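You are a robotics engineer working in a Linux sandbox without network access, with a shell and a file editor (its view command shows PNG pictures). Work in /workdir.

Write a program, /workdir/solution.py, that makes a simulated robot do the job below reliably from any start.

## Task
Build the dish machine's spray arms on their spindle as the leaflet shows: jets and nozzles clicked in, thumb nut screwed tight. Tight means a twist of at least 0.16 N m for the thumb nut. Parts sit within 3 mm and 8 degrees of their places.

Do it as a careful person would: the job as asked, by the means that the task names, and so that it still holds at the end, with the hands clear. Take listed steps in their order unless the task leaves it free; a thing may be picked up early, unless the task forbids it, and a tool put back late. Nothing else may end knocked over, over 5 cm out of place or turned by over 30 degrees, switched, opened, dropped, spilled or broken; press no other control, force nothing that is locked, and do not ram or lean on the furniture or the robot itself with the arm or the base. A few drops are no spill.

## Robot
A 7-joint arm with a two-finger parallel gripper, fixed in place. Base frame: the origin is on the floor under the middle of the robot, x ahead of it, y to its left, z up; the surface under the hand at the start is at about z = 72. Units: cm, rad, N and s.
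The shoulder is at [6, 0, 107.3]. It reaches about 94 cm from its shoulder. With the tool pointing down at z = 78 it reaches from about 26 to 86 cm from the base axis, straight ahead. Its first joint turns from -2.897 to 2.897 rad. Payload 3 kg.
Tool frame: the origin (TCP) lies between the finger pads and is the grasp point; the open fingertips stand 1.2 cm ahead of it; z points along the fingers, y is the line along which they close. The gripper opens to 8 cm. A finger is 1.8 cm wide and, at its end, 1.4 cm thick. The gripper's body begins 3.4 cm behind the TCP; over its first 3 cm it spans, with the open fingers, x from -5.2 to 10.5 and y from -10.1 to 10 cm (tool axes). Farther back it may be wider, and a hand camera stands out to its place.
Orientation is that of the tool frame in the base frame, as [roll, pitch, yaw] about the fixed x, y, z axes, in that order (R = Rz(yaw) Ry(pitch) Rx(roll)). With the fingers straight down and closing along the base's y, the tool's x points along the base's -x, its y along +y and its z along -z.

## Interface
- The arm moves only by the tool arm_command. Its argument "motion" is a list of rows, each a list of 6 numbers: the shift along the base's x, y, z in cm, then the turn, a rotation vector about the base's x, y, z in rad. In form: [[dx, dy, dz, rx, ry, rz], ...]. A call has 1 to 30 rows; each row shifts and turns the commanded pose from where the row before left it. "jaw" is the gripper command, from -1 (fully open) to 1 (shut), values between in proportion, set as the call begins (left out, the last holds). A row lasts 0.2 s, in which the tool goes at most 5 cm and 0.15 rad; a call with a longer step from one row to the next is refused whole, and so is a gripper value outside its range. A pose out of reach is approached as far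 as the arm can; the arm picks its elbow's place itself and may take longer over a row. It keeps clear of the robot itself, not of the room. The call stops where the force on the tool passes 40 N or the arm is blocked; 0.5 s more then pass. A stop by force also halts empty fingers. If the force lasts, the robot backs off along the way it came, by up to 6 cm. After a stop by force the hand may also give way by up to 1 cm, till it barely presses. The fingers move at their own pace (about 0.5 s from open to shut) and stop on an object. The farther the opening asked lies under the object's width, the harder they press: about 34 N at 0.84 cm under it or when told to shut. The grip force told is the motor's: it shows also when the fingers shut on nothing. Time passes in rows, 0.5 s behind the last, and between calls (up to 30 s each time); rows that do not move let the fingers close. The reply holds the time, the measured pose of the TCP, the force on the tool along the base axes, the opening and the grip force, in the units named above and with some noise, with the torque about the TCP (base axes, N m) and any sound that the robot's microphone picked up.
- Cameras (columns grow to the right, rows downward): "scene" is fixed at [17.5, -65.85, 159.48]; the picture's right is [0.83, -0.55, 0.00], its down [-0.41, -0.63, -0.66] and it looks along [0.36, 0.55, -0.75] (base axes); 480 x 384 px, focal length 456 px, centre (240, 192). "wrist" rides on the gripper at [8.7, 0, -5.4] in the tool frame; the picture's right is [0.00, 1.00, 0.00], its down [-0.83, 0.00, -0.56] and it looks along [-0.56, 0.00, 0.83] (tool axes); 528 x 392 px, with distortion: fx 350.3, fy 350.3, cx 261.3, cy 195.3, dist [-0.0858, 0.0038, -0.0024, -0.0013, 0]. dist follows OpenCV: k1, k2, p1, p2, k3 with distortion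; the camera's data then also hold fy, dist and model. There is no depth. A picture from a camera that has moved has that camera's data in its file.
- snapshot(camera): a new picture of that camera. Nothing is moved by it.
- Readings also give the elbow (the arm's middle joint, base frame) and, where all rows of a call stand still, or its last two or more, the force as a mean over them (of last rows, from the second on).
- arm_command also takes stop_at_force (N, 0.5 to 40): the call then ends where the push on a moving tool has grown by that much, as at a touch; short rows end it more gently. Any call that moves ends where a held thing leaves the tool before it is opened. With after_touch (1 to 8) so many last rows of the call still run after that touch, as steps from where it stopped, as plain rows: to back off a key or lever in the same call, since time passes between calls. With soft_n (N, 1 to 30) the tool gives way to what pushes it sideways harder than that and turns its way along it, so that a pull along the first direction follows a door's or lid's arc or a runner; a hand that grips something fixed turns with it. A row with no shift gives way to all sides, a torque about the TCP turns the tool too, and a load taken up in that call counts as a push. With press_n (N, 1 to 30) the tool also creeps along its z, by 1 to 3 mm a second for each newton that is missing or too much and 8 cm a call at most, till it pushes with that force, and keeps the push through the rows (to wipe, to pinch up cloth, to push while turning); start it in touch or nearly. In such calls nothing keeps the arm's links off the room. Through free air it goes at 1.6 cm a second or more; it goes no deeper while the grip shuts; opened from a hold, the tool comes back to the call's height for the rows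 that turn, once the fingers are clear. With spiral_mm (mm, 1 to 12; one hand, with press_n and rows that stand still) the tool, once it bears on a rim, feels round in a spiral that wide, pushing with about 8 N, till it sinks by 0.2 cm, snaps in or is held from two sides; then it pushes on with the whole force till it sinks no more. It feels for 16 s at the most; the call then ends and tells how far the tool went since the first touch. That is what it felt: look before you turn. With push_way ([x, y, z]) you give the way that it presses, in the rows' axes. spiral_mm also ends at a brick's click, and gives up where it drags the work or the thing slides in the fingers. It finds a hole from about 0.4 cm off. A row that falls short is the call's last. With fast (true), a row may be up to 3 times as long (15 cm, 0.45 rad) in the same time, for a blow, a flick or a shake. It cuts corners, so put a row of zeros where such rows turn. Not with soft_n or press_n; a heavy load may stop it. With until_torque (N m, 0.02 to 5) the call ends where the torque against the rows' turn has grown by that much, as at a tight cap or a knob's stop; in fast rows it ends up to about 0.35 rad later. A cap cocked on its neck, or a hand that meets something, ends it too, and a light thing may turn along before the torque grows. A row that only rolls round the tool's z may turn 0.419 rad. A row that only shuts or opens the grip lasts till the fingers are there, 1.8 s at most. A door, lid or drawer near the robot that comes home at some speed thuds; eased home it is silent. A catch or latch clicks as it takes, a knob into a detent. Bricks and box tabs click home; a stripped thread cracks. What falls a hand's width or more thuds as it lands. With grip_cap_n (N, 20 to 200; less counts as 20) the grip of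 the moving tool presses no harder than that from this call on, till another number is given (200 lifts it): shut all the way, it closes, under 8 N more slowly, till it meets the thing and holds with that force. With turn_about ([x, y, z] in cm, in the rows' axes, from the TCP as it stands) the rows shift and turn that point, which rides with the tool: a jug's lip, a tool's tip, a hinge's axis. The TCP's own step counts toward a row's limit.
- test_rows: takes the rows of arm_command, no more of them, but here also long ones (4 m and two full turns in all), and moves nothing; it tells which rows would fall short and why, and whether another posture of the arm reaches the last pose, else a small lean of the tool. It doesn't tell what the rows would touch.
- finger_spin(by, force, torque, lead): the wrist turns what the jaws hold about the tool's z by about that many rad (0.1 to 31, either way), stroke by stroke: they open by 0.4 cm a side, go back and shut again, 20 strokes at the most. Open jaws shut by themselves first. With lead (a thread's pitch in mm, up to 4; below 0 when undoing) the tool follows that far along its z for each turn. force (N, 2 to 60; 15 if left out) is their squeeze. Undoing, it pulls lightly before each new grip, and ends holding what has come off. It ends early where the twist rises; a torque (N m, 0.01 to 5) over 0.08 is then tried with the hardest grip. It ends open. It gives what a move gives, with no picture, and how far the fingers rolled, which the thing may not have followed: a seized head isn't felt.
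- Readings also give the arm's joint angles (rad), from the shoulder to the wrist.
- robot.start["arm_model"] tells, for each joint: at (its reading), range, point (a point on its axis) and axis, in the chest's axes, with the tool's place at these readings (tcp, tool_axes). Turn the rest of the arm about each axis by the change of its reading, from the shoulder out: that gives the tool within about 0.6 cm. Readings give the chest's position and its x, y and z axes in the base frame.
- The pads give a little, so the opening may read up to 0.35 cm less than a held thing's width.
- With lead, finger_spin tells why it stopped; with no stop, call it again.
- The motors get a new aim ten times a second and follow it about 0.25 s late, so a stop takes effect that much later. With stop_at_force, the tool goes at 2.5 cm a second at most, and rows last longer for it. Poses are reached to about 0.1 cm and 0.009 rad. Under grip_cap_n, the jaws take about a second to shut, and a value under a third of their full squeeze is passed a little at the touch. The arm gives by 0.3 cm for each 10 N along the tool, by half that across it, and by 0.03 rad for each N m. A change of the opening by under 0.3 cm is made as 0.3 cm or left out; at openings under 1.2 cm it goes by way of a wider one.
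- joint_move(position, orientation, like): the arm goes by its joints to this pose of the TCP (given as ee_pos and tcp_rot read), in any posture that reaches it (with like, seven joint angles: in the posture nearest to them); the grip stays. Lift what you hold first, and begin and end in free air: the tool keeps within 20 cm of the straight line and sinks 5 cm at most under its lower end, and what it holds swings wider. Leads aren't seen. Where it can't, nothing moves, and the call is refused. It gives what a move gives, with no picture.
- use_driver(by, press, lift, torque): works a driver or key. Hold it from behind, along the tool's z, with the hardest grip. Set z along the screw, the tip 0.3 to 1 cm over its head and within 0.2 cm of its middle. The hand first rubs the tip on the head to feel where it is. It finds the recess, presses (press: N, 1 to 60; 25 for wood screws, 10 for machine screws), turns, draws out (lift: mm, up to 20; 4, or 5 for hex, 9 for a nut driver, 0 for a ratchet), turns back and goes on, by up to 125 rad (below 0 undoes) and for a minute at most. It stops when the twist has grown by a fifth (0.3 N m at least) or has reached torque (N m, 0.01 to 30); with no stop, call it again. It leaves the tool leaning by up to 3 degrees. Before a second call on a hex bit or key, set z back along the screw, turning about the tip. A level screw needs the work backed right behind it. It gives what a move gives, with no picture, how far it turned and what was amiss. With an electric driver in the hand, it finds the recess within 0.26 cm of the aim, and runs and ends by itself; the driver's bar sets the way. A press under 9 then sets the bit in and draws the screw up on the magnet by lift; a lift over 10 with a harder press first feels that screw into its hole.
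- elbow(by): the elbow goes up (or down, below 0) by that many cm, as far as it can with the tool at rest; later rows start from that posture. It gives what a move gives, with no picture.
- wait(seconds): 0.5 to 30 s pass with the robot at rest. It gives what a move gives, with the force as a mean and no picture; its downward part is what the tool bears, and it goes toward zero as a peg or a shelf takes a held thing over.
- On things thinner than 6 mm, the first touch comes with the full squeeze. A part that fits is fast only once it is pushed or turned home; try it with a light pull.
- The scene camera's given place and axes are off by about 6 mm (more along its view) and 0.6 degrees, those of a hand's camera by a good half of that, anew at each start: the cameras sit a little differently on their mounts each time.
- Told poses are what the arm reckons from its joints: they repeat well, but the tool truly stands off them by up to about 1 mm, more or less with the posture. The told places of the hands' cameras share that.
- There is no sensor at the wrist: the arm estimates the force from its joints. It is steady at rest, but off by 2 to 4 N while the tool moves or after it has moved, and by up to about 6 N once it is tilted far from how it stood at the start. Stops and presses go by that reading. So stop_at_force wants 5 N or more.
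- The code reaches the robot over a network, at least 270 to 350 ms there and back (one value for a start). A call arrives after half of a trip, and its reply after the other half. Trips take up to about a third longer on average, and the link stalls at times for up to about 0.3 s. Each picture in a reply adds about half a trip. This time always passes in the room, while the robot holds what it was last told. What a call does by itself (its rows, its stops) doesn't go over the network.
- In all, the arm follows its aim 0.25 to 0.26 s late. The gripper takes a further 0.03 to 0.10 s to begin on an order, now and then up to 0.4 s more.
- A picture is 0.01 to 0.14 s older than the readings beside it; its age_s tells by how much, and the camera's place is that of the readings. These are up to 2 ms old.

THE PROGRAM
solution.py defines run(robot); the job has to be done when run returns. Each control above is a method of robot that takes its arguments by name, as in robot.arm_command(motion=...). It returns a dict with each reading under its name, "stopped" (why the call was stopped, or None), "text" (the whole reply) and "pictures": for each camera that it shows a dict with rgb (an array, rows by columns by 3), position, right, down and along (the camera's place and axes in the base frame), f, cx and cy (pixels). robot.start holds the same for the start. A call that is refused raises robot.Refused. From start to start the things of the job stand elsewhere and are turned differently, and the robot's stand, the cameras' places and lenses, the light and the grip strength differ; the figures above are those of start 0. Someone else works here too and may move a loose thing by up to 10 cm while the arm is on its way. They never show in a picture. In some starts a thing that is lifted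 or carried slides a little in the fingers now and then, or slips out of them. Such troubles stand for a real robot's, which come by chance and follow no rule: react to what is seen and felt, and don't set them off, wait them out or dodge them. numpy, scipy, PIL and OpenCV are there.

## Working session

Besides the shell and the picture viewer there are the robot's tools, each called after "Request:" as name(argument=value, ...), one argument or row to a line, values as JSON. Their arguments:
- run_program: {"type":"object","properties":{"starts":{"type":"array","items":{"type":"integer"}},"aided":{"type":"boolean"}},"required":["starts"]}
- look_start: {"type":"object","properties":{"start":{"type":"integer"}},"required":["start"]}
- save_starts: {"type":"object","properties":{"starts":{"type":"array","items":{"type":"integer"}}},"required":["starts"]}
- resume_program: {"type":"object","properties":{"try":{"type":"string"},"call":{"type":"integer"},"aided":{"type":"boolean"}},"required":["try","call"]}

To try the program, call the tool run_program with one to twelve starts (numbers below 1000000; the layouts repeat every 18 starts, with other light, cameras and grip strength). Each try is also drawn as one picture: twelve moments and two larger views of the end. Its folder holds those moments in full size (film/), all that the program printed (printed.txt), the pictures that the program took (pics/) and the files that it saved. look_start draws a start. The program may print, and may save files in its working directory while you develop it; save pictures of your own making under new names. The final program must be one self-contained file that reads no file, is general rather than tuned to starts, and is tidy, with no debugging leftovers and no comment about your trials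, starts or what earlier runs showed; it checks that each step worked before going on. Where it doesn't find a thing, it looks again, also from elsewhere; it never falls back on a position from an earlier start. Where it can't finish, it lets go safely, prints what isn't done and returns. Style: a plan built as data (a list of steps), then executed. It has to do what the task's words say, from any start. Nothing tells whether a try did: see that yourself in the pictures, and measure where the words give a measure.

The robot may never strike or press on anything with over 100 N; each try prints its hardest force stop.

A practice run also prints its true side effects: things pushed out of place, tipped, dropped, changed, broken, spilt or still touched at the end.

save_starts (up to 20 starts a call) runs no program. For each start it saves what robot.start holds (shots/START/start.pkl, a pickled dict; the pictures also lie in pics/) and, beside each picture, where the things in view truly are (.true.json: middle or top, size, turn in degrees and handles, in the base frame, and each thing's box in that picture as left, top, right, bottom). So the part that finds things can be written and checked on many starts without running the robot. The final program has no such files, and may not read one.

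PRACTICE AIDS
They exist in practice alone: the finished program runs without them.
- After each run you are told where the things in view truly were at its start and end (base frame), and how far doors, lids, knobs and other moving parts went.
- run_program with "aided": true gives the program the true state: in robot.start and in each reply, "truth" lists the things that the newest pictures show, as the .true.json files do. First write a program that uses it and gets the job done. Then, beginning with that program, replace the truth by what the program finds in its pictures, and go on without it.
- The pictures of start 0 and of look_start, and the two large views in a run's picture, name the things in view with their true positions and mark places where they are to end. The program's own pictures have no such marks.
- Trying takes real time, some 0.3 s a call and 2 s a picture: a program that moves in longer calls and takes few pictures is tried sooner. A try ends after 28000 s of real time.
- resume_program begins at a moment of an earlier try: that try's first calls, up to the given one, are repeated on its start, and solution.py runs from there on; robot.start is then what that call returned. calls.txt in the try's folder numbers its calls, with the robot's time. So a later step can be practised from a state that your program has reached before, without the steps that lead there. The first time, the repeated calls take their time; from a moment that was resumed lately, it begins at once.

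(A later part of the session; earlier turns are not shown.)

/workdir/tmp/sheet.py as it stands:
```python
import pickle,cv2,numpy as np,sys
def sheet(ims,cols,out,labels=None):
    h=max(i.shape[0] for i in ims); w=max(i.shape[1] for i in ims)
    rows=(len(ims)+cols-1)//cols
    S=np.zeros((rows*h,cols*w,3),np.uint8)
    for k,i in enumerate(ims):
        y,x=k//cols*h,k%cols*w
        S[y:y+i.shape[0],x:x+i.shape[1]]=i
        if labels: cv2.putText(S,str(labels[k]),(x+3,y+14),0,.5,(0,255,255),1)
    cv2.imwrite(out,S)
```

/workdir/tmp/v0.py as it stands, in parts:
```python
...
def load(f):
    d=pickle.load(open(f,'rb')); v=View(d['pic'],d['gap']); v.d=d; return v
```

View /workdir/tmp/a.png

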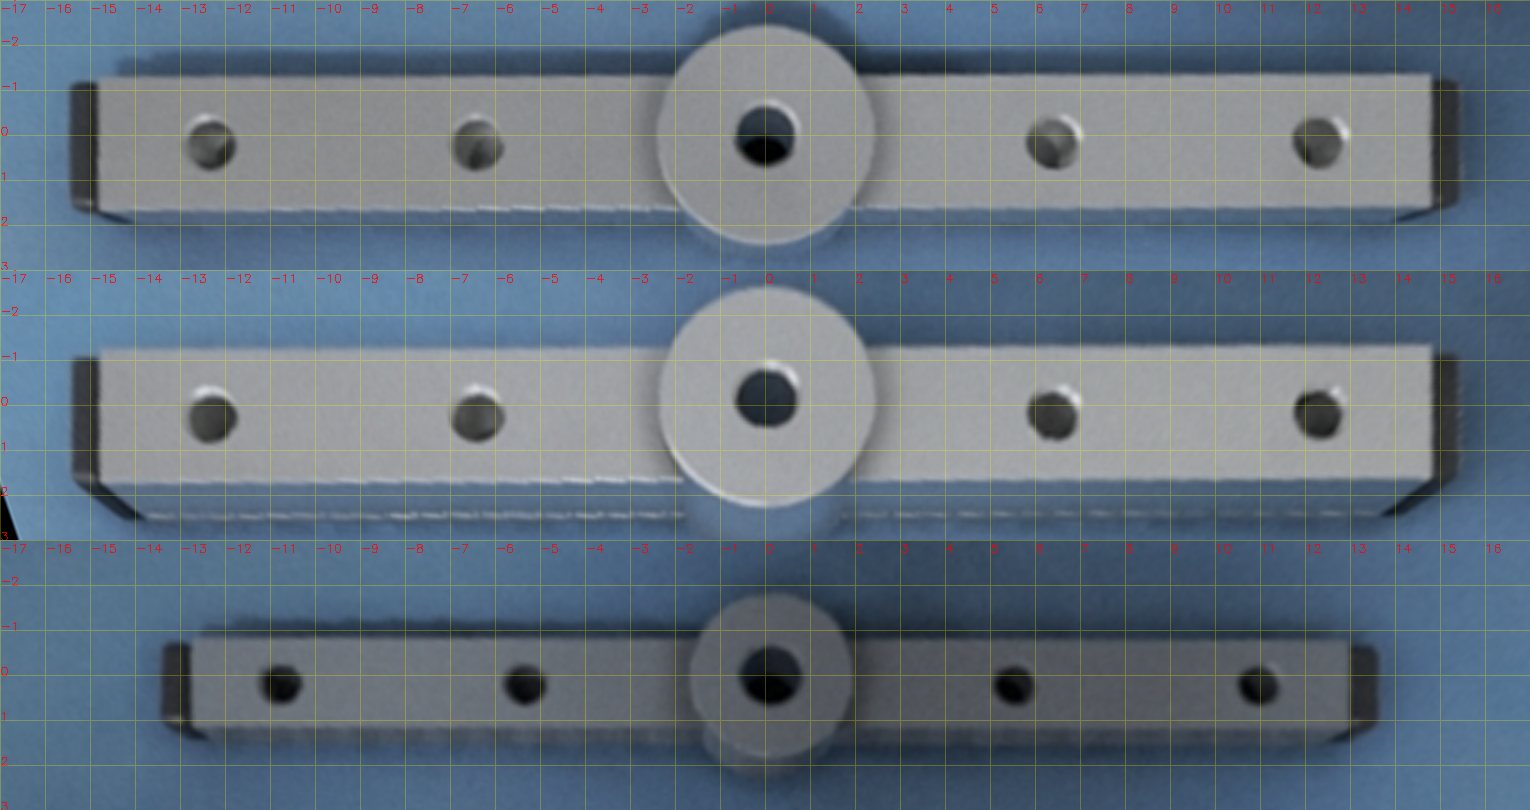

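```bash
cd /workdir
cat > tmp/lib1.py <<'E'
import numpy as np, pickle, math
from scipy.spatial.transform import Rotation as Rot
DOWN=np.diag([-1.,1,-1])
np.set_printoptions(suppress=True,linewidth=200)
def rv(v): return Rot.from_rotvec(v).as_matrix()
class B:
    def __init__(s,robot):
        s.r=robot; s.last=robot.start; s.n=0
        s.p,s.R=s.meas()
    def meas(s): return np.array(s.last['ee_pos'],float),Rot.from_euler('xyz',s.last['tcp_rot']).as_matrix()
    def rows(s,p,R,step=5,turn=0.15):
        d=np.array(p)-s.p; w=Rot.from_matrix(R@s.R.T).as_rotvec()
        n=max(1,math.ceil(max(np.linalg.norm(d)/step,np.linalg.norm(w)/turn)*1.01))
        return [[float(x) for x in np.r_[d,w]/n]]*n
    def show(s,tag):
        p,R=s.meas(); L=s.last
        extra=[l for l in L['text'].split('\n') if not l.startswith(('time','ee_pos','tcp_rot','contact','moment','finger_gap','grasp_f','joint','elbow','chest'))]
        print(tag,np.round(s.p,2),'err',np.round(p-s.p,2),np.round(Rot.from_matrix(R@s.R.T).as_rotvec()*1000),'F',L['contact_force'],'gap',L['finger_gap'],L['grasp_force'],'t',L['time'],L['stopped'] or '',extra or '')
    def go(s,p=None,R=None,step=4,turn=.14,z=0,**k):
        R=s.R if R is None else R; p=s.p if p is None else np.array(p,float)
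        rows=s.rows(p,R,step,turn)+[[0]*6]*z
        for i in range(0,len(rows),30):
            s.last=s.r.arm_command(motion=rows[i:i+30],**k)
        s.p,s.R=p,R; s.show('go')
        if s.last['stopped'] or 'press_n' in k or 'soft_n' in k: s.p,s.R=s.meas()
        return s.last
    def by(s,d,**k): return s.go(s.p+d,**k)
    def jaw(s,w,**k):
        s.last=s.r.arm_command(motion=[[0]*6],jaw=1-w/4,**k); s.show('jaw')
    def wait(s,t): s.last=s.r.wait(seconds=t); s.show('wait')
    def jm(s,p,R,**k):
        s.last=s.r.joint_move(position=[float(x) for x in p],orientation=[float(x) for x in Rot.from_matrix(R).as_euler('xyz')],**k); s.p,s.R=np.array(p,float),R; s.show('jm'); print(s.last['joint angles'])
    def snap(s,name,cam='wrist',what=()):
        r=s.r.snapshot(camera=cam)
        pickle.dump(dict(pic=r['pictures'][cam],p=s.p,R=s.R,truth=r.get('truth'),gap=s.last['finger_gap']),open(name+'.pkl','wb'))
        print('snap',name,[(t['name'],t['centre'],t['yaw'],t['tilt']) for t in (r.get('truth') or []) if t['name'] in what])
        return r
def tool(yaw=0,pitch=0): return rv([0,0,yaw])@rv([0,-pitch,0])@DOWN
CAM=np.array([8.7,0,-5.4]); AL=np.array([-.56,0,.83])
def aim(target,R,dist): return np.array(target)-R@(CAM+AL*dist)
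D=np.pi/180
E
cat tmp/lib1.py > solution.py; cat >> solution.py <<'E'
def run(robot):
    b=B(robot); S=np.array([66.47,-6.05])
    b.go([52.3,11.9,90],tool(.3)); b.wait(.5); b.wait(.5); b.wait(1)
    for d in (.1,.1,-.05,-.05,-.1): b.by([0,d,0],z=2)
    b.jaw(5.5)
    b.go([52.3,11.88,75],z=2); b.snap('a0'); b.go([52.3,11.88,73.35],z=2); b.snap('a1'); b.jaw(0); b.by([0,0,3]); b.snap('a2',what=['arm bearing'])
    b.go([52.3,11.88,87]); b.go([*S,87],z=2); b.snap('a3',what=['arm bearing'])
    b.go([*S,81.9],step=.4,stop_at_force=8); b.snap('a4',what=['arm bearing']); b.jaw(5.5); b.go([*S,92]); b.snap('a5',what=['arm bearing'])
    b.jaw(7)
    b.go([76.1,16.5,90],tool(106*D)); b.go([76.1,16.5,78],z=2); b.snap('b0'); b.go([76.1,16.5,74.3],z=2); b.jaw(0); b.by([0,0,3]); b.wait(.5); b.snap('b1',what=['wash arm'])
    b.go([76.1,16.5,88.5]); b.go([*S,88.5],tool(45*D),z=3); b.snap('b2',what=['wash arm'])
    b.go([*S,81.9],step=.4,stop_at_force=8); b.snap('b3',what=['wash arm']); b.jaw(7); b.go([*S,95]); b.snap('b4',what=['wash arm','arm bearing'])
    b.snap('b5','scene',what=['wash arm'])
E
```

```text
(no output)
```

Request:
run_program(
  starts=[0],
  aided=true,
)

```text
start 0: the program ran to its end; ended at 59 s after 43 calls; force stops 0; side effects: none; picture: runs/005_start0/film.png
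truly, at the start (base frame, cm): arm bearing middle [52.3, 11.9, 72.5], turned 104.0 degrees; wash arm middle [76.1, 16.5, 73.2], turned -74.0 degrees; arm spacer middle [71.1, -13.4, 73.4], turned 20.0 degrees; rinse arm middle [79.2, -28.4, 73.0], turned -82.0 degrees; thrust washer middle [65.8, -40.5, 74.8], turned -92.0 degrees; red jet middle [59.2, -0.4, 73.0], turned 99.0 degrees; blue jet middle [69.6, -17.7, 73.0], turned -134.0 degrees; blue jet middle [51.2, -6.9, 73.0], turned 3.0 degrees; red jet middle [37.7, 20.1, 73.0], turned 179.0 degrees; rinse nozzle middle [82.7, -10.7, 72.7], turned -169.0 degrees; rinse nozzle middle [51.7, -25.4, 72.7], turned 150.0 degrees; rinse nozzle middle [55.8, -46.4, 72.7], turned 25.0 degrees; rinse nozzle middle [69.4, -48.0, 72.7], turned 120.0 degrees; thumb nut middle [86.5, -31.5, 72.8], turned -93.0 degrees; jet rack middle [60.8, 21.8, 73.2], turned -97.0 degrees
truly, at the end (base frame, cm): wash arm middle [66.5, -6.0, 77.7], turned -135.0 degrees; arm spacer middle [71.1, -13.4, 73.4], turned 20.0 degrees; rinse arm middle [79.2, -28.4, 73.0], turned -82.0 degrees; thrust washer middle [65.8, -40.5, 74.8], turned -92.0 degrees; red jet middle [59.2, -0.4, 73.0], turned 99.0 degrees; blue jet middle [69.6, -17.7, 73.0], turned -134.0 degrees; blue jet middle [51.2, -6.9, 73.0], turned 3.0 degrees; red jet middle [37.7, 20.1, 73.0], turned 179.0 degrees; rinse nozzle middle [82.7, -10.7, 72.7], turned -169.0 degrees; rinse nozzle middle [51.7, -25.4, 72.7], turned 150.0 degrees; rinse nozzle middle [55.8, -46.4, 72.7], turned 25.0 degrees; rinse nozzle middle [69.4, -48.0, 72.7], turned 120.0 degrees; thumb nut middle [86.5, -31.5, 72.8], turned -93.0 degrees; spray arm leaflet middle [96.4, -2.0, 85.3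], turned -88.0 degrees; jet rack middle [60.8, 21.8, 73.2], turned -97.0 degrees; nozzle rack middle [63.1, -36.4, 73.3], turned -92.0 degrees
[-0.1  0.   0. ] [0. 0. 1.] F [0.6, 0.3, -0.9] gap 3.5 33.8 t 23.4  
go [66.47 -6.05 87.  ] err [ 0.03 -0.01  0.  ] [ 1. -2. -1.] F [0.3, 0.3, 0.0] gap 3.5 34.1 t 25.8  ['mean force: [0.39, -0.15, -0.13]']
snap a3 [('arm bearing', [66.5, -6.0, 86.1], 104.0, 0)]
go [66.47 -6.05 81.9 ] err [ 0.02 -0.02  0.03] [ 1. -2. -1.] F [-0.1, -0.2, 0.8] gap 3.5 33.7 t 29.6  
snap a4 [('arm bearing', [66.4, -6.0, 81.1], 104.0, 0)]
jaw [66.47 -6.05 81.9 ] err [ 0.02 -0.01  0.05] [ 1. -2.  1.] F [-0.3, -0.1, 1.1] gap 5.51 0.0 t 31.3  ['mean force: [-0.13, -0.06, 1.06]']
go [66.47 -6.05 92.  ] err [-0.02 -0.09  0.07] [ 1. -2.  1.] F [0.6, 0.3, 0.7] gap 5.51 0.2 t 32.7  
snap a5 [('arm bearing', [66.4, -6.0, 76.0], 104.0, 0)]
jaw [66.47 -6.05 92.  ] err [-0.07 -0.01  0.04] [ 1. -2. -1.] F [1.8, 0.1, 0.0] gap 7.0 0.0 t 34.3  ['mean force: [1.29, 0.18, 0.17]']
go [76.1 16.5 90. ] err [-0.01 -0.04  0.  ] [-4. -2.  2.] F [-1.0, -0.1, -0.8] gap 7.0 0.0 t 37.6  
go [76.1 16.5 78. ] err [-0.09  0.01 -0.01] [-2. -1. -0.] F [-1.5, -0.1, 0.2] gap 7.0 0.1 t 39.6  ['mean force: [-1.38, 0.23, -0.19]']
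snap b0 []
go [76.1 16.5 74.3] err [-0.04  0.03 -0.04] [-2. -1. -0.] F [1.0, 0.5, 0.0] gap 7.0 0.0 t 41.5  ['mean force: [1.24, 0.17, -0.56]']
jaw [76.1 16.5 74.3] err [-0.05  0.01 -0.03] [-2.  1. -0.] F [0.6, 0.3, 0.1] gap 4.79 34.3 t 43.1  ['mean force: [1.15, 0.53, 0.26]']
go [76.1 16.5 77.3] err [-0.03 -0.07 -0.04] [-2.  1. -0.] F [0.9, 0.8, -2.2] gap 4.79 34.3 t 44.3  
wait [76.1 16.5 77.3] err [-0.01 -0.05 -0.02] [-2.  1. -0.] F [0.8, 0.8, -2.3] gap 4.79 33.9 t 45.6  ['mean force: [0.68, 0.79, -2.39]']
snap b1 [('wash arm', [76.0, 16.5, 76.2], -74.0, 0)]
go [76.1 16.5 88.5] err [-0.07 -0.07 -0.06] [-3.  3.  1.] F [-0.2, 0.9, -3.8] gap 4.79 33.9 t 47.4  
go [66.47 -6.05 88.5 ] err [-0.01 -0.03 -0.04] [-2.  3.  0.] F [0.9, 0.3, -2.7] gap 4.79 34.3 t 50.4  ['mean force: [0.5, -0.1, -2.65]']
snap b2 [('wash arm', [66.4, -6.1, 87.4], -135.0, 0)]
go [66.47 -6.05 81.9 ] err [ 0.01 -0.02 -0.05] [-2.  4.  0.] F [1.1, -0.7, -2.8] gap 4.79 34.2 t 55.1  
snap b3 [('wash arm', [66.4, -6.0, 80.8], -135.0, 0)]
jaw [66.47 -6.05 81.9 ] err [ 0.01 -0.02 -0.02] [-2.  3.  0.] F [-0.2, -0.5, -0.9] gap 7.0 0.1 t 56.7  ['mean force: [0.1, -0.67, -1.23]']
go [66.47 -6.05 95.  ] err [-0.06 -0.01 -0.07] [-2.  4.  0.] F [0.7, -0.1, 0.3] gap 7.0 0.1 t 58.3  
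snap b4 [('arm bearing', [66.4, -6.0, 76.0], 104.0, 0), ('wash arm', [66.5, -6.0, 77.7], -135.0, 0)]
snap b5 [('wash arm', [66.5, -6.0, 77.7], -135.0, 0)]
```

```bash
cd /workdir && head -16 runs/005_start0/printed.txt | cut -c1-130; cat > tmp/show.py <<'E'
import sys; sys.path.insert(0,'tmp')
from sheet import *
import glob
run=sorted(glob.glob('runs/%03d_*'%int(sys.argv[1])))[0]; F=sys.argv[2].split(','); cols=int(sys.argv[3]) if len(sys.argv)>3 else 3
ims=[]
for f in F:
    p=pickle.load(open(f'{run}/{f}.pkl','rb'))['pic']; im=p['rgb'][:,:,::-1]
    ims.append(im)
sheet(ims,cols,'tmp/a.png',F)
E
python3 tmp/show.py 5 a0,a3,a4,b2,b4,b5
```

```text
go [52.3 11.9 90. ] err [ 0.05 -0.04 -0.02] [2. 0. 2.] F [0.5, -0.4, 0.3] gap 7.99 0.1 t 2.1  
wait [52.3 11.9 90. ] err [-0.03 -0.06 -0.02] [ 1. -2.  1.] F [0.2, -0.1, 0.6] gap 7.99 0.0 t 3.4  ['mean force: [-0.04, -0.19, 0.
wait [52.3 11.9 90. ] err [-0.03 -0.06 -0.02] [ 1. -2.  1.] F [-0.1, -0.2, 0.9] gap 7.99 0.0 t 4.7  ['mean force: [-0.02, -0.2, 0.
wait [52.3 11.9 90. ] err [-0.03 -0.06 -0.02] [ 1. -2.  1.] F [-0.1, -0.1, 0.6] gap 7.99 0.1 t 6.5  ['mean force: [-0.03, -0.18, 0
go [52.3 12.  90. ] err [ 0.05 -0.08 -0.03] [ 1. -2.  1.] F [0.1, -0.2, 0.5] gap 7.99 0.1 t 7.9  ['mean force: [0.17, -0.35, 0.62]
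go [52.3 12.1 90. ] err [ 0.   -0.04 -0.02] [ 1. -2.  1.] F [0.7, -0.5, 0.5] gap 7.99 0.1 t 9.2  ['mean force: [0.55, -0.43, 0.5]'
go [52.3  12.05 90.  ] err [ 0.    0.01 -0.02] [ 1. -2.  1.] F [0.4, -0.4, 0.5] gap 7.99 0.0 t 10.6  ['mean force: [0.55, -0.44, 0
go [52.3 12.  90. ] err [-0.04 -0.03 -0.02] [ 1. -2.  1.] F [0.7, 0.2, 0.3] gap 7.99 0.1 t 12.0  ['mean force: [0.62, 0.14, 0.33]'
go [52.3 11.9 90. ] err [ 0.02 -0.07 -0.02] [ 1. -2.  1.] F [1.1, 0.2, 0.4] gap 7.99 0.0 t 13.4  ['mean force: [0.91, 0.19, 0.43]'
jaw [52.3 11.9 90. ] err [ 0.02 -0.07 -0.02] [ 1. -2.  1.] F [1.1, 0.3, 0.3] gap 5.51 0.0 t 14.6  ['mean force: [1.0, 0.27, 0.47]'
go [52.3  11.88 75.  ] err [0.02 0.01 0.04] [ 1. -2.  1.] F [-1.1, 0.9, 0.5] gap 5.51 0.0 t 16.6  ['mean force: [-0.93, 1.02, -0.0
snap a0 []
go [52.3  11.88 73.35] err [ 0.03 -0.01  0.06] [ 1. -2.  1.] F [1.0, -0.9, 0.0] gap 5.51 0.0 t 18.4  ['mean force: [1.16, -0.68, 0
snap a1 []
jaw [52.3  11.88 73.35] err [ 0.03 -0.01  0.06] [ 1. -2.  1.] F [1.1, -0.6, 0.4] gap 3.5 34.4 t 20.6  ['mean force: [1.12, -0.69, 
go [52.3  11.88 76.35] err [-0.01 -0.03 -0.06] [ 1. -2.  1.] F [0.0, 0.6, -1.6] gap 3.5 34.2 t 21.6  
```

View /workdir/tmp/a.png

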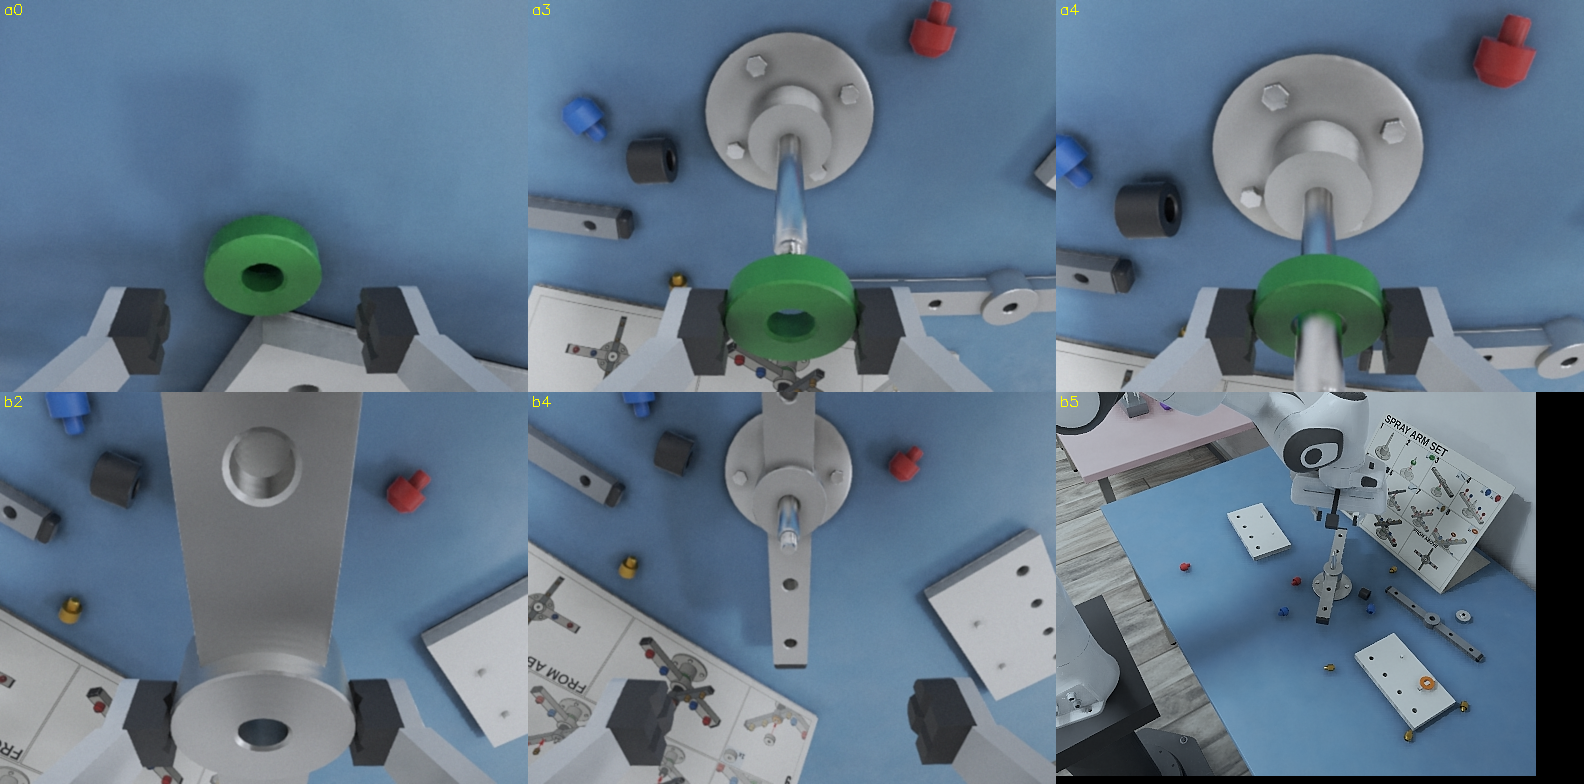

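```bash
cd /workdir && cat tmp/lib1.py > solution.py; cat >> solution.py <<'E'
def run(robot):
    print(robot.start.keys())
    b=B(robot); S=np.array([66.47,-6.05]); b.p=np.array([*S,95.]); b.R=tool(45*D)
    th=75*D; o=np.array([-1.158,0,.818])
    b.jaw(4)
    R=tool(-1*D,15*D); p=np.array([38.0,20.1,73.05])-R@o
    b.go([*p[:2],90],R); b.go(p+[0,0,3],z=2); b.snap('c0',what=['red jet']); b.go(p,z=2); b.snap('c1'); b.jaw(0); b.by([0,0,8]); b.snap('c2',what=['red jet'])
    b.by([0,0,8])
    R=tool(135*D,-th); print(R@[np.sin(th),0,-np.cos(th)])
    sock=np.array([*(S-12.5*np.array([.7071,.7071])),78.2]); p=sock-R@o
    print(robot.test_rows(motion=b.rows(p+[0,0,12],R)[:30]))
    b.go(p+[0,0,12],R); print(b.last['joint angles'])
    b.go(p+[-2,2,3],z=2); b.snap('c3',what=['red jet']); b.snap('c3s','scene')
    b.go(p+[0,0,1.5],z=3); b.snap('c4',what=['red jet'])
    b.go(p+[0,0,-.4],step=.1,stop_at_force=6); b.snap('c5',what=['red jet','wash arm'])
    b.go(z=8,press_n=15,push_way=[0,0,-1]); b.snap('c6',what=['red jet','wash arm'])
    b.go(z=8,press_n=28,push_way=[0,0,-1]); b.snap('c7',what=['red jet','wash arm'])
    b.jaw(4); b.by([-2,2,3],z=2); b.snap('c8',what=['red jet','wash arm'])
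E
```

```text
(no output)
```

Request:
resume_program(
  try="005_start0",
  call=43,
  aided=true,
)

```text
start 0: the program ran to its end; ended at 100 s after 26 calls; force stops 0; side effects: none; picture: runs/006_start0/film.png
truly, at the start (base frame, cm): arm bearing middle [52.3, 11.9, 72.5], turned 104.0 degrees; wash arm middle [76.1, 16.5, 73.2], turned -74.0 degrees; arm spacer middle [71.1, -13.4, 73.4], turned 20.0 degrees; rinse arm middle [79.2, -28.4, 73.0], turned -82.0 degrees; thrust washer middle [65.8, -40.5, 74.8], turned -92.0 degrees; red jet middle [59.2, -0.4, 73.0], turned 99.0 degrees; blue jet middle [69.6, -17.7, 73.0], turned -134.0 degrees; blue jet middle [51.2, -6.9, 73.0], turned 3.0 degrees; red jet middle [37.7, 20.1, 73.0], turned 179.0 degrees; rinse nozzle middle [82.7, -10.7, 72.7], turned -169.0 degrees; rinse nozzle middle [51.7, -25.4, 72.7], turned 150.0 degrees; rinse nozzle middle [55.8, -46.4, 72.7], turned 25.0 degrees; rinse nozzle middle [69.4, -48.0, 72.7], turned 120.0 degrees; thumb nut middle [86.5, -31.5, 72.8], turned -93.0 degrees; jet rack middle [60.8, 21.8, 73.2], turned -97.0 degrees
truly, at the end (base frame, cm): arm bearing middle [66.5, -6.1, 76.0], turned 100.0 degrees; wash arm middle [66.5, -6.0, 77.7], turned -147.0 degrees; arm spacer middle [71.1, -13.4, 73.4], turned 20.0 degrees; rinse arm middle [79.2, -28.4, 73.0], turned -82.0 degrees; thrust washer middle [65.8, -40.5, 74.8], turned -92.0 degrees; blue jet middle [69.6, -17.7, 73.0], turned -134.0 degrees; red jet middle [56.0, -12.8, 78.6], turned 121.0 degrees; rinse nozzle middle [82.7, -10.7, 72.7], turned -169.0 degrees; rinse nozzle middle [51.7, -25.4, 72.7], turned 150.0 degrees; rinse nozzle middle [55.8,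 -46.4, 72.7], turned 25.0 degrees; rinse nozzle middle [69.4, -48.0, 72.7], turned 120.0 degrees; thumb nut middle [86.5, -31.5, 72.8], turned -93.0 degrees; nozzle rack middle [63.1, -36.4, 73.3], turned -92.0 degrees; jet rack middle [60.8, 21.8, 73.2], turned -97.0 degrees; spray arm leaflet middle [96.4, -2.0, 85.3], turned -88.0 degrees
-46.4, 72.7], 'size': [1.5, 1.5, 2.3], 'yaw': 25.0, 'tilt': 90, 'foot_top_z': [72.0, 73.5]}, {'name': 'rinse nozzle', 'centre': [69.4, -48.0, 72.7], 'size': [1.5, 1.5, 2.3], 'yaw': 120.0, 'tilt': 90, 'foot_top_z': [71.7, 73.8]}, {'name': 'thumb nut', 'centre': [86.5, -31.5, 72.8], 'size': [3.4, 3.4, 1.6], 'yaw': -93.0, 'tilt': 180, 'foot_top_z': [72.0, 73.6]}, {'name': 'jet rack', 'centre': [60.8, 21.8, 73.2], 'size': [20.0, 11.0, 2.5], 'yaw': -97.0, 'tilt': 0, 'foot_top_z': [72.0, 74.5]}], 'pictures': {}}
go [ 57.28 -14.54  91.53] err [-0.1   0.1  -0.08] [-1. -5.  2.] F [1.6, 2.4, -1.6] gap 1.98 34.4 t 79.5  
[0.255, 0.202, -0.351, 2.536, -2.323, 0.962, -0.255]
go [ 55.28 -12.54  82.53] err [-0.09  0.08 -0.09] [ 2. -6. -1.] F [2.9, 2.5, -0.1] gap 1.98 33.5 t 81.3  ['mean force: [2.8, 2.33, -0.68]']
snap c3 [('red jet', [59.2, -0.4, 73.0], 99.0, 90), ('red jet', [55.5, -12.8, 81.3], 135.0, 0)]
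snap c3s []
go [ 57.28 -14.54  81.03] err [-0.1   0.05 -0.06] [ 2. -6. -1.] F [1.1, 1.1, -2.1] gap 1.98 34.4 t 83.8  ['mean force: [1.18, 0.84, -2.46]']
snap c4 [('red jet', [57.5, -14.8, 79.8], 135.0, 0)]
go [ 57.28 -14.54  79.13] err [-0.07  0.09  0.11] [ 2. -7. -1.] F [0.2, 2.6, -0.1] gap 1.98 34.2 t 89.1 stopped in row 20: the force on the tool changed by as much as was asked; the commanded pose now lies on the row's line, as far along as the tool got ["stopped in row 20: the force on the tool changed by as much as was asked; the commanded pose now lies on the row's line, as far along as the tool got"]
snap c5 [('wash arm', [66.5, -6.0, 77.8], -136.0, 4), ('red jet', [57.5, -14.8, 78.1], 135.0, 0)]
go [ 57.21 -14.45  79.24] err [ 0.05 -0.06 -0.28] [ -1. -12.  -1.] F [-1.5, 1.3, 15.5] gap 1.98 33.7 t 92.2  ['mean force: [-1.37, 1.53, 13.15]', 'heard: snap']
snap c6 [('wash arm', [66.5, -6.0, 77.8], -135.0, 4), ('red jet', [57.6, -14.8, 77.9], 134.0, 4)]
go [ 57.26 -14.51  78.96] err [ 0.1  -0.1  -0.15] [ -2. -11.  -1.] F [-2.0, 0.4, 29.2] gap 1.98 34.2 t 95.2  ['mean force: [-2.03, 0.7, 26.04]']
snap c7 [('wash arm', [66.5, -6.0, 77.8], -135.0, 4), ('red jet', [57.7, -14.9, 77.8], 134.0, 4)]
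jaw [ 57.36 -14.61  78.81] err [ 0.   -0.05  0.15] [-0. -3.  1.] F [0.6, 0.4, -0.1] gap 3.96 0.1 t 97.8  ['mean force: [0.76, 0.45, -0.43]']
go [ 55.36 -12.61  81.81] err [-0.21  0.14 -1.08] [-0. 28. -0.] F [1.5, 1.3, -0.1] gap 3.99 0.1 t 99.4  ['mean force: [1.46, 1.34, -0.19]']
snap c8 [('wash arm', [66.5, -6.0, 77.7], -147.0, 0), ('red jet', [56.0, -12.8, 78.6], 121.0, 0)]
```

```bash
cd /workdir && head -10 runs/006_start0/printed.txt | cut -c1-400;  python3 tmp/show.py 6 c2,c3,c3s,c4,c6,c8
```

```text
dict_keys(['stopped', 'text', 'time', 'ee_pos', 'tcp_rot', 'contact_force', 'moment', 'finger_gap', 'grasp_force', 'joint angles', 'elbow', 'chest position', 'chest axes', 'taken', 'truth', 'pictures', 'arm_model'])
jaw [66.47 -6.05 95.  ] err [-0.05 -0.01 -0.07] [-2.  2.  0.] F [0.5, -0.4, 0.3] gap 3.99 0.0 t 60.4  ['mean force: [0.6, -0.3, 0.32]']
go [36.67 20.12 90.  ] err [-0.1  -0.05  0.02] [-3.  4. -3.] F [-0.3, 1.0, -0.5] gap 3.99 0.0 t 63.5  
go [36.67 20.12 76.54] err [0.04 0.01 0.01] [-2.  2.  3.] F [-1.4, 2.2, -0.1] gap 3.99 0.0 t 66.0  ['mean force: [-1.25, 2.13, -0.43]']
snap c0 [('red jet', [59.2, -0.4, 73.0], 99.0, 90), ('red jet', [37.7, 20.1, 73.0], 179.0, 90)]
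go [36.67 20.12 73.54] err [-0.04  0.03  0.04] [-2.  2.  3.] F [0.7, -0.7, -0.1] gap 3.99 0.1 t 67.8  ['mean force: [0.98, -0.57, -0.66]']
snap c1 []
jaw [36.67 20.12 73.54] err [-0.05  0.03  0.04] [-2.  2. -6.] F [0.8, -0.8, -0.9] gap 1.98 34.3 t 69.5  ['mean force: [0.79, -0.85, -0.51]']
go [36.67 20.12 81.54] err [-0.02 -0.08  0.03] [-1.  4. -6.] F [0.9, -0.7, -1.5] gap 1.98 34.0 t 70.9  
snap c2 [('red jet', [59.2, -0.4, 73.0], 99.0, 90), ('red jet', [37.7, 20.1, 81.1], -89.0, 90)]
```

View /workdir/tmp/a.png

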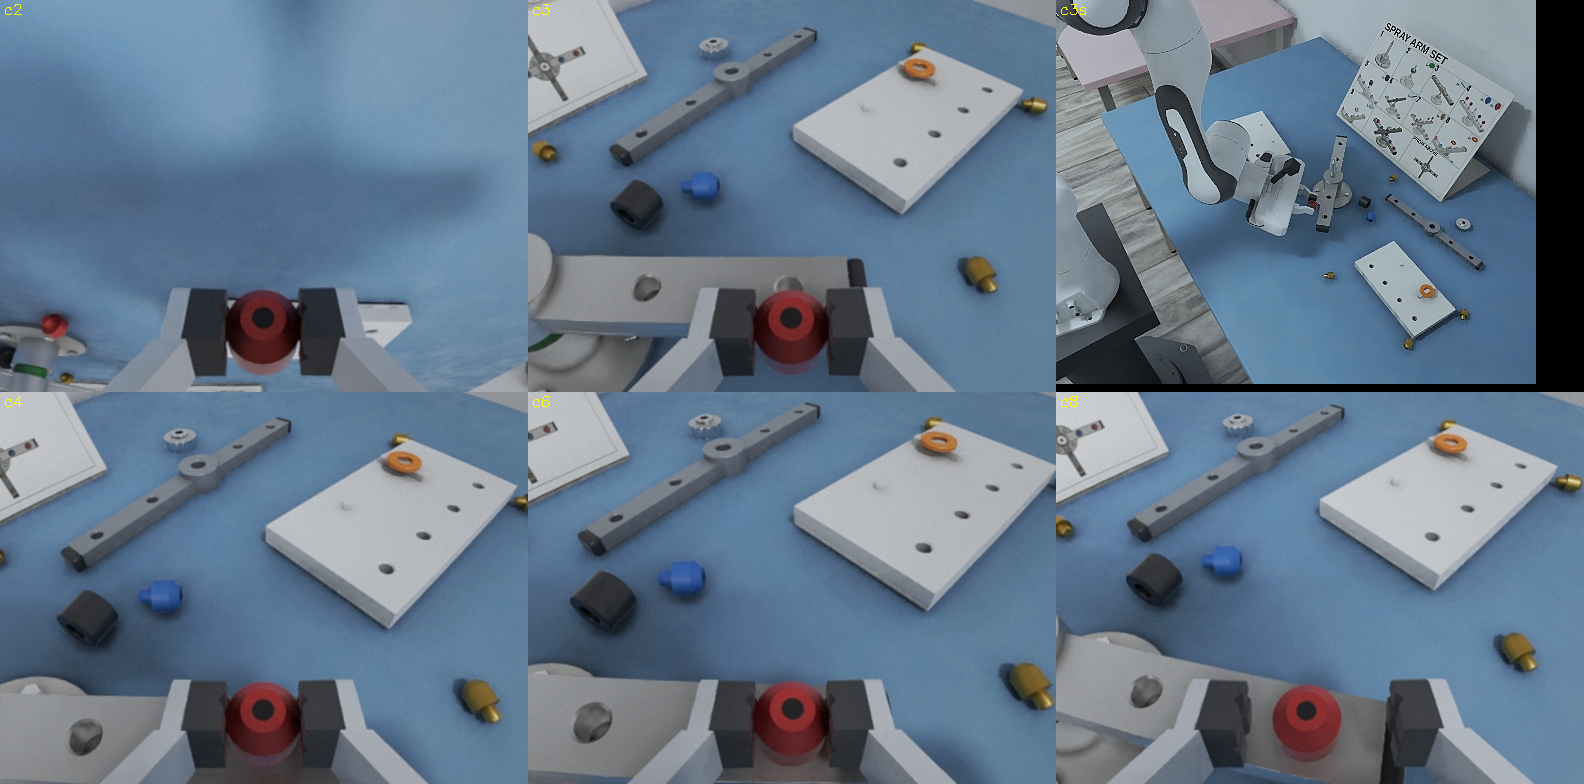

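```bash
cd /workdir && tail -12 runs/006_start0/calls.txt; cat tmp/lib1.py > solution.py; cat >> solution.py <<'E'
def run(robot):
    b=B(robot); S=np.array([66.47,-6.05]); W=['red jet','wash arm','arm spacer','rinse arm','rinse nozzle']
    b.jaw(4); b.wait(.5); b.p,b.R=b.meas()
    b.by([0,0,1],step=.3); b.wait(.5); b.by([0,0,1.5],step=.3);  b.wait(.5); b.wait(1); b.by([-2,2,0],z=2); b.snap('d0',what=W[:2])
    b.by([0,0,12]); b.go([60,-14,95],tool(0)); print(b.last['joint angles'])
    # spacer, lying, axis yaw ?
    b.go([70,-13.4,88],tool(0)); b.snap('d1',what=W[2:3])
E
```

```text
58 82.0 s snapshot
59 83.8 s arm_command
60 84.1 s snapshot
61 89.1 s arm_command
62 89.4 s snapshot
63 92.2 s arm_command
64 92.5 s snapshot
65 95.2 s arm_command
66 95.5 s snapshot
67 97.8 s arm_command
68 99.4 s arm_command
69 99.7 s snapshot
```

Request:
resume_program(
  try="006_start0",
  call=66,
  aided=true,
)

```text
start 0: the program ran to its end; ended at 118 s after 13 calls; force stops 0; side effects: none; picture: runs/007_start0/film.png
truly, at the start (base frame, cm): arm bearing middle [52.3, 11.9, 72.5], turned 104.0 degrees; wash arm middle [76.1, 16.5, 73.2], turned -74.0 degrees; arm spacer middle [71.1, -13.4, 73.4], turned 20.0 degrees; rinse arm middle [79.2, -28.4, 73.0], turned -82.0 degrees; thrust washer middle [65.8, -40.5, 74.8], turned -92.0 degrees; red jet middle [59.2, -0.4, 73.0], turned 99.0 degrees; blue jet middle [69.6, -17.7, 73.0], turned -134.0 degrees; blue jet middle [51.2, -6.9, 73.0], turned 3.0 degrees; red jet middle [37.7, 20.1, 73.0], turned 179.0 degrees; rinse nozzle middle [82.7, -10.7, 72.7], turned -169.0 degrees; rinse nozzle middle [51.7, -25.4, 72.7], turned 150.0 degrees; rinse nozzle middle [55.8, -46.4, 72.7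], turned 25.0 degrees; rinse nozzle middle [69.4, -48.0, 72.7], turned 120.0 degrees; thumb nut middle [86.5, -31.5, 72.8], turned -93.0 degrees; jet rack middle [60.8, 21.8, 73.2], turned -97.0 degrees
truly, at the end (base frame, cm): wash arm middle [66.5, -6.0, 77.7], turned -135.0 degrees; arm spacer middle [71.1, -13.4, 73.4], turned 20.0 degrees; rinse arm middle [79.2, -28.4, 73.0], turned -82.0 degrees; thrust washer middle [65.8, -40.5, 74.8], turned -92.0 degrees; red jet middle [59.2, -0.4, 73.0], turned 99.0 degrees; blue jet middle [69.6, -17.7, 73.0], turned -134.0 degrees; blue jet middle [51.2, -6.9, 73.0], turned 3.0 degrees; red jet middle [57.7, -14.8, 78.6], turned 133.0 degrees; rinse nozzle middle [82.7, -10.7, 72.7], turned -169.0 degrees; rinse nozzle middle [51.7, -25.4, 72.7], turned 150.0 degrees; rinse nozzle middle [55.8, -46.4, 72.7], turned 25.0 degrees; rinse nozzle middle [69.4, -48.0, 72.7], turned 120.0 degrees; thumb nut middle [86.5, -31.5, 72.8], turned -93.0 degrees; nozzle rack middle [63.1, -36.4, 73.3], turned -92.0 degrees; spray arm leaflet middle [96.4, -2.0, 85.3], turned -88.0 degrees; jet rack middle [60.8, 21.8, 73.2], turned -97.0 degrees
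jaw [ 57.34 -14.61  78.78] err [ 0.01 -0.03  0.18] [-0. -3. -2.] F [0.6, 0.4, -0.1] gap 3.96 0.1 t 97.8  ['mean force: [0.76, 0.45, -0.43]']
wait [ 57.34 -14.61  78.78] err [ 0.01 -0.03  0.18] [-0. -3. -2.] F [0.8, 0.5, -0.5] gap 3.96 0.1 t 99.1  ['mean force: [0.67, 0.47, -0.32]']
go [ 57.35 -14.64  79.96] err [-0.09  0.2  -0.95] [ 9. 18. -1.] F [2.5, 1.0, 4.9] gap 3.99 0.9 t 100.7  
wait [ 57.35 -14.64  79.96] err [-0.1   0.21 -0.95] [ 8. 19. -1.] F [2.5, 1.1, 4.8] gap 3.99 0.2 t 102.0  ['mean force: [2.41, 0.95, 4.78]']
go [ 57.35 -14.64  81.46] err [-0.2   0.16 -1.23] [ 5. 29.  0.] F [0.4, 2.8, -2.7] gap 3.99 0.1 t 104.0  
wait [ 57.35 -14.64  81.46] err [-0.19  0.16 -1.23] [ 5. 29.  0.] F [0.3, 2.8, -2.7] gap 3.99 0.0 t 105.3  ['mean force: [0.38, 2.73, -2.67]']
wait [ 57.35 -14.64  81.46] err [-0.19  0.16 -1.23] [ 5. 29. -2.] F [0.3, 2.6, -2.5] gap 3.99 0.0 t 107.1  ['mean force: [0.38, 2.71, -2.69]']
go [ 55.35 -12.64  81.46] err [-0.23  0.16 -1.19] [ 0. 34.  3.] F [1.3, 0.5, -1.2] gap 3.99 0.2 t 108.5  ['mean force: [0.8, 0.64, -1.06]']
snap d0 [('wash arm', [66.5, -6.0, 77.7], -135.0, 0), ('red jet', [59.2, -0.4, 73.0], 99.0, 90), ('red jet', [57.7, -14.8, 78.6], 133.0, 0)]
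go [ 55.35 -12.64  93.46] err [-0.24  0.16 -1.18] [ 1. 36.  3.] F [1.3, 0.7, -2.8] gap 3.99 0.0 t 110.5  
go [ 60. -14.  95.] err [-0.23  0.23 -1.18] [  4. -30.  21.] F [-0.3, 1.1, -0.8] gap 3.99 0.1 t 115.3  
[-0.023, 0.192, -0.232, 2.206, 0.084, 0.723, -0.333]
go [ 70.  -13.4  88. ] err [-0.3   0.15 -1.25] [  4. -24.  21.] F [0.1, 0.8, 0.7] gap 3.99 0.2 t 117.1  
snap d1 [('arm spacer', [71.1, -13.4, 73.4], 20.0, 90)]
```

```bash
cd /workdir
cat tmp/lib1.py > solution.py; cat >> solution.py <<'E'
def run(robot):
    b=B(robot); sc=robot.start['pictures']['scene']
    c=sc['position']+sc['along']*(72-sc['position'][2])/sc['along'][2]; b0=np.arctan2(c[1],c[0]); print(c,b0/D)
    cur=np.arctan2(b.p[1],b.p[0])
    b.jaw(0); b.snap('f'); 
    s=1 if cur<b0 else -1; k=0
    for r,db in [(48,-27),(48,0),(48,27),(68,24),(68,0),(68,-24)]:
        a=b0+s*db*D
        b.go([r*np.cos(a),r*np.sin(a),104],tool(a,-15*D),z=1,jaw=-1); b.snap('s%d'%k); k+=1
    b.go([68*np.cos(b0),68*np.sin(b0),100],tool(b0,25*D),z=1); b.snap('l')
    b.snap('sc','scene')
E
```

```text
(no output)
```

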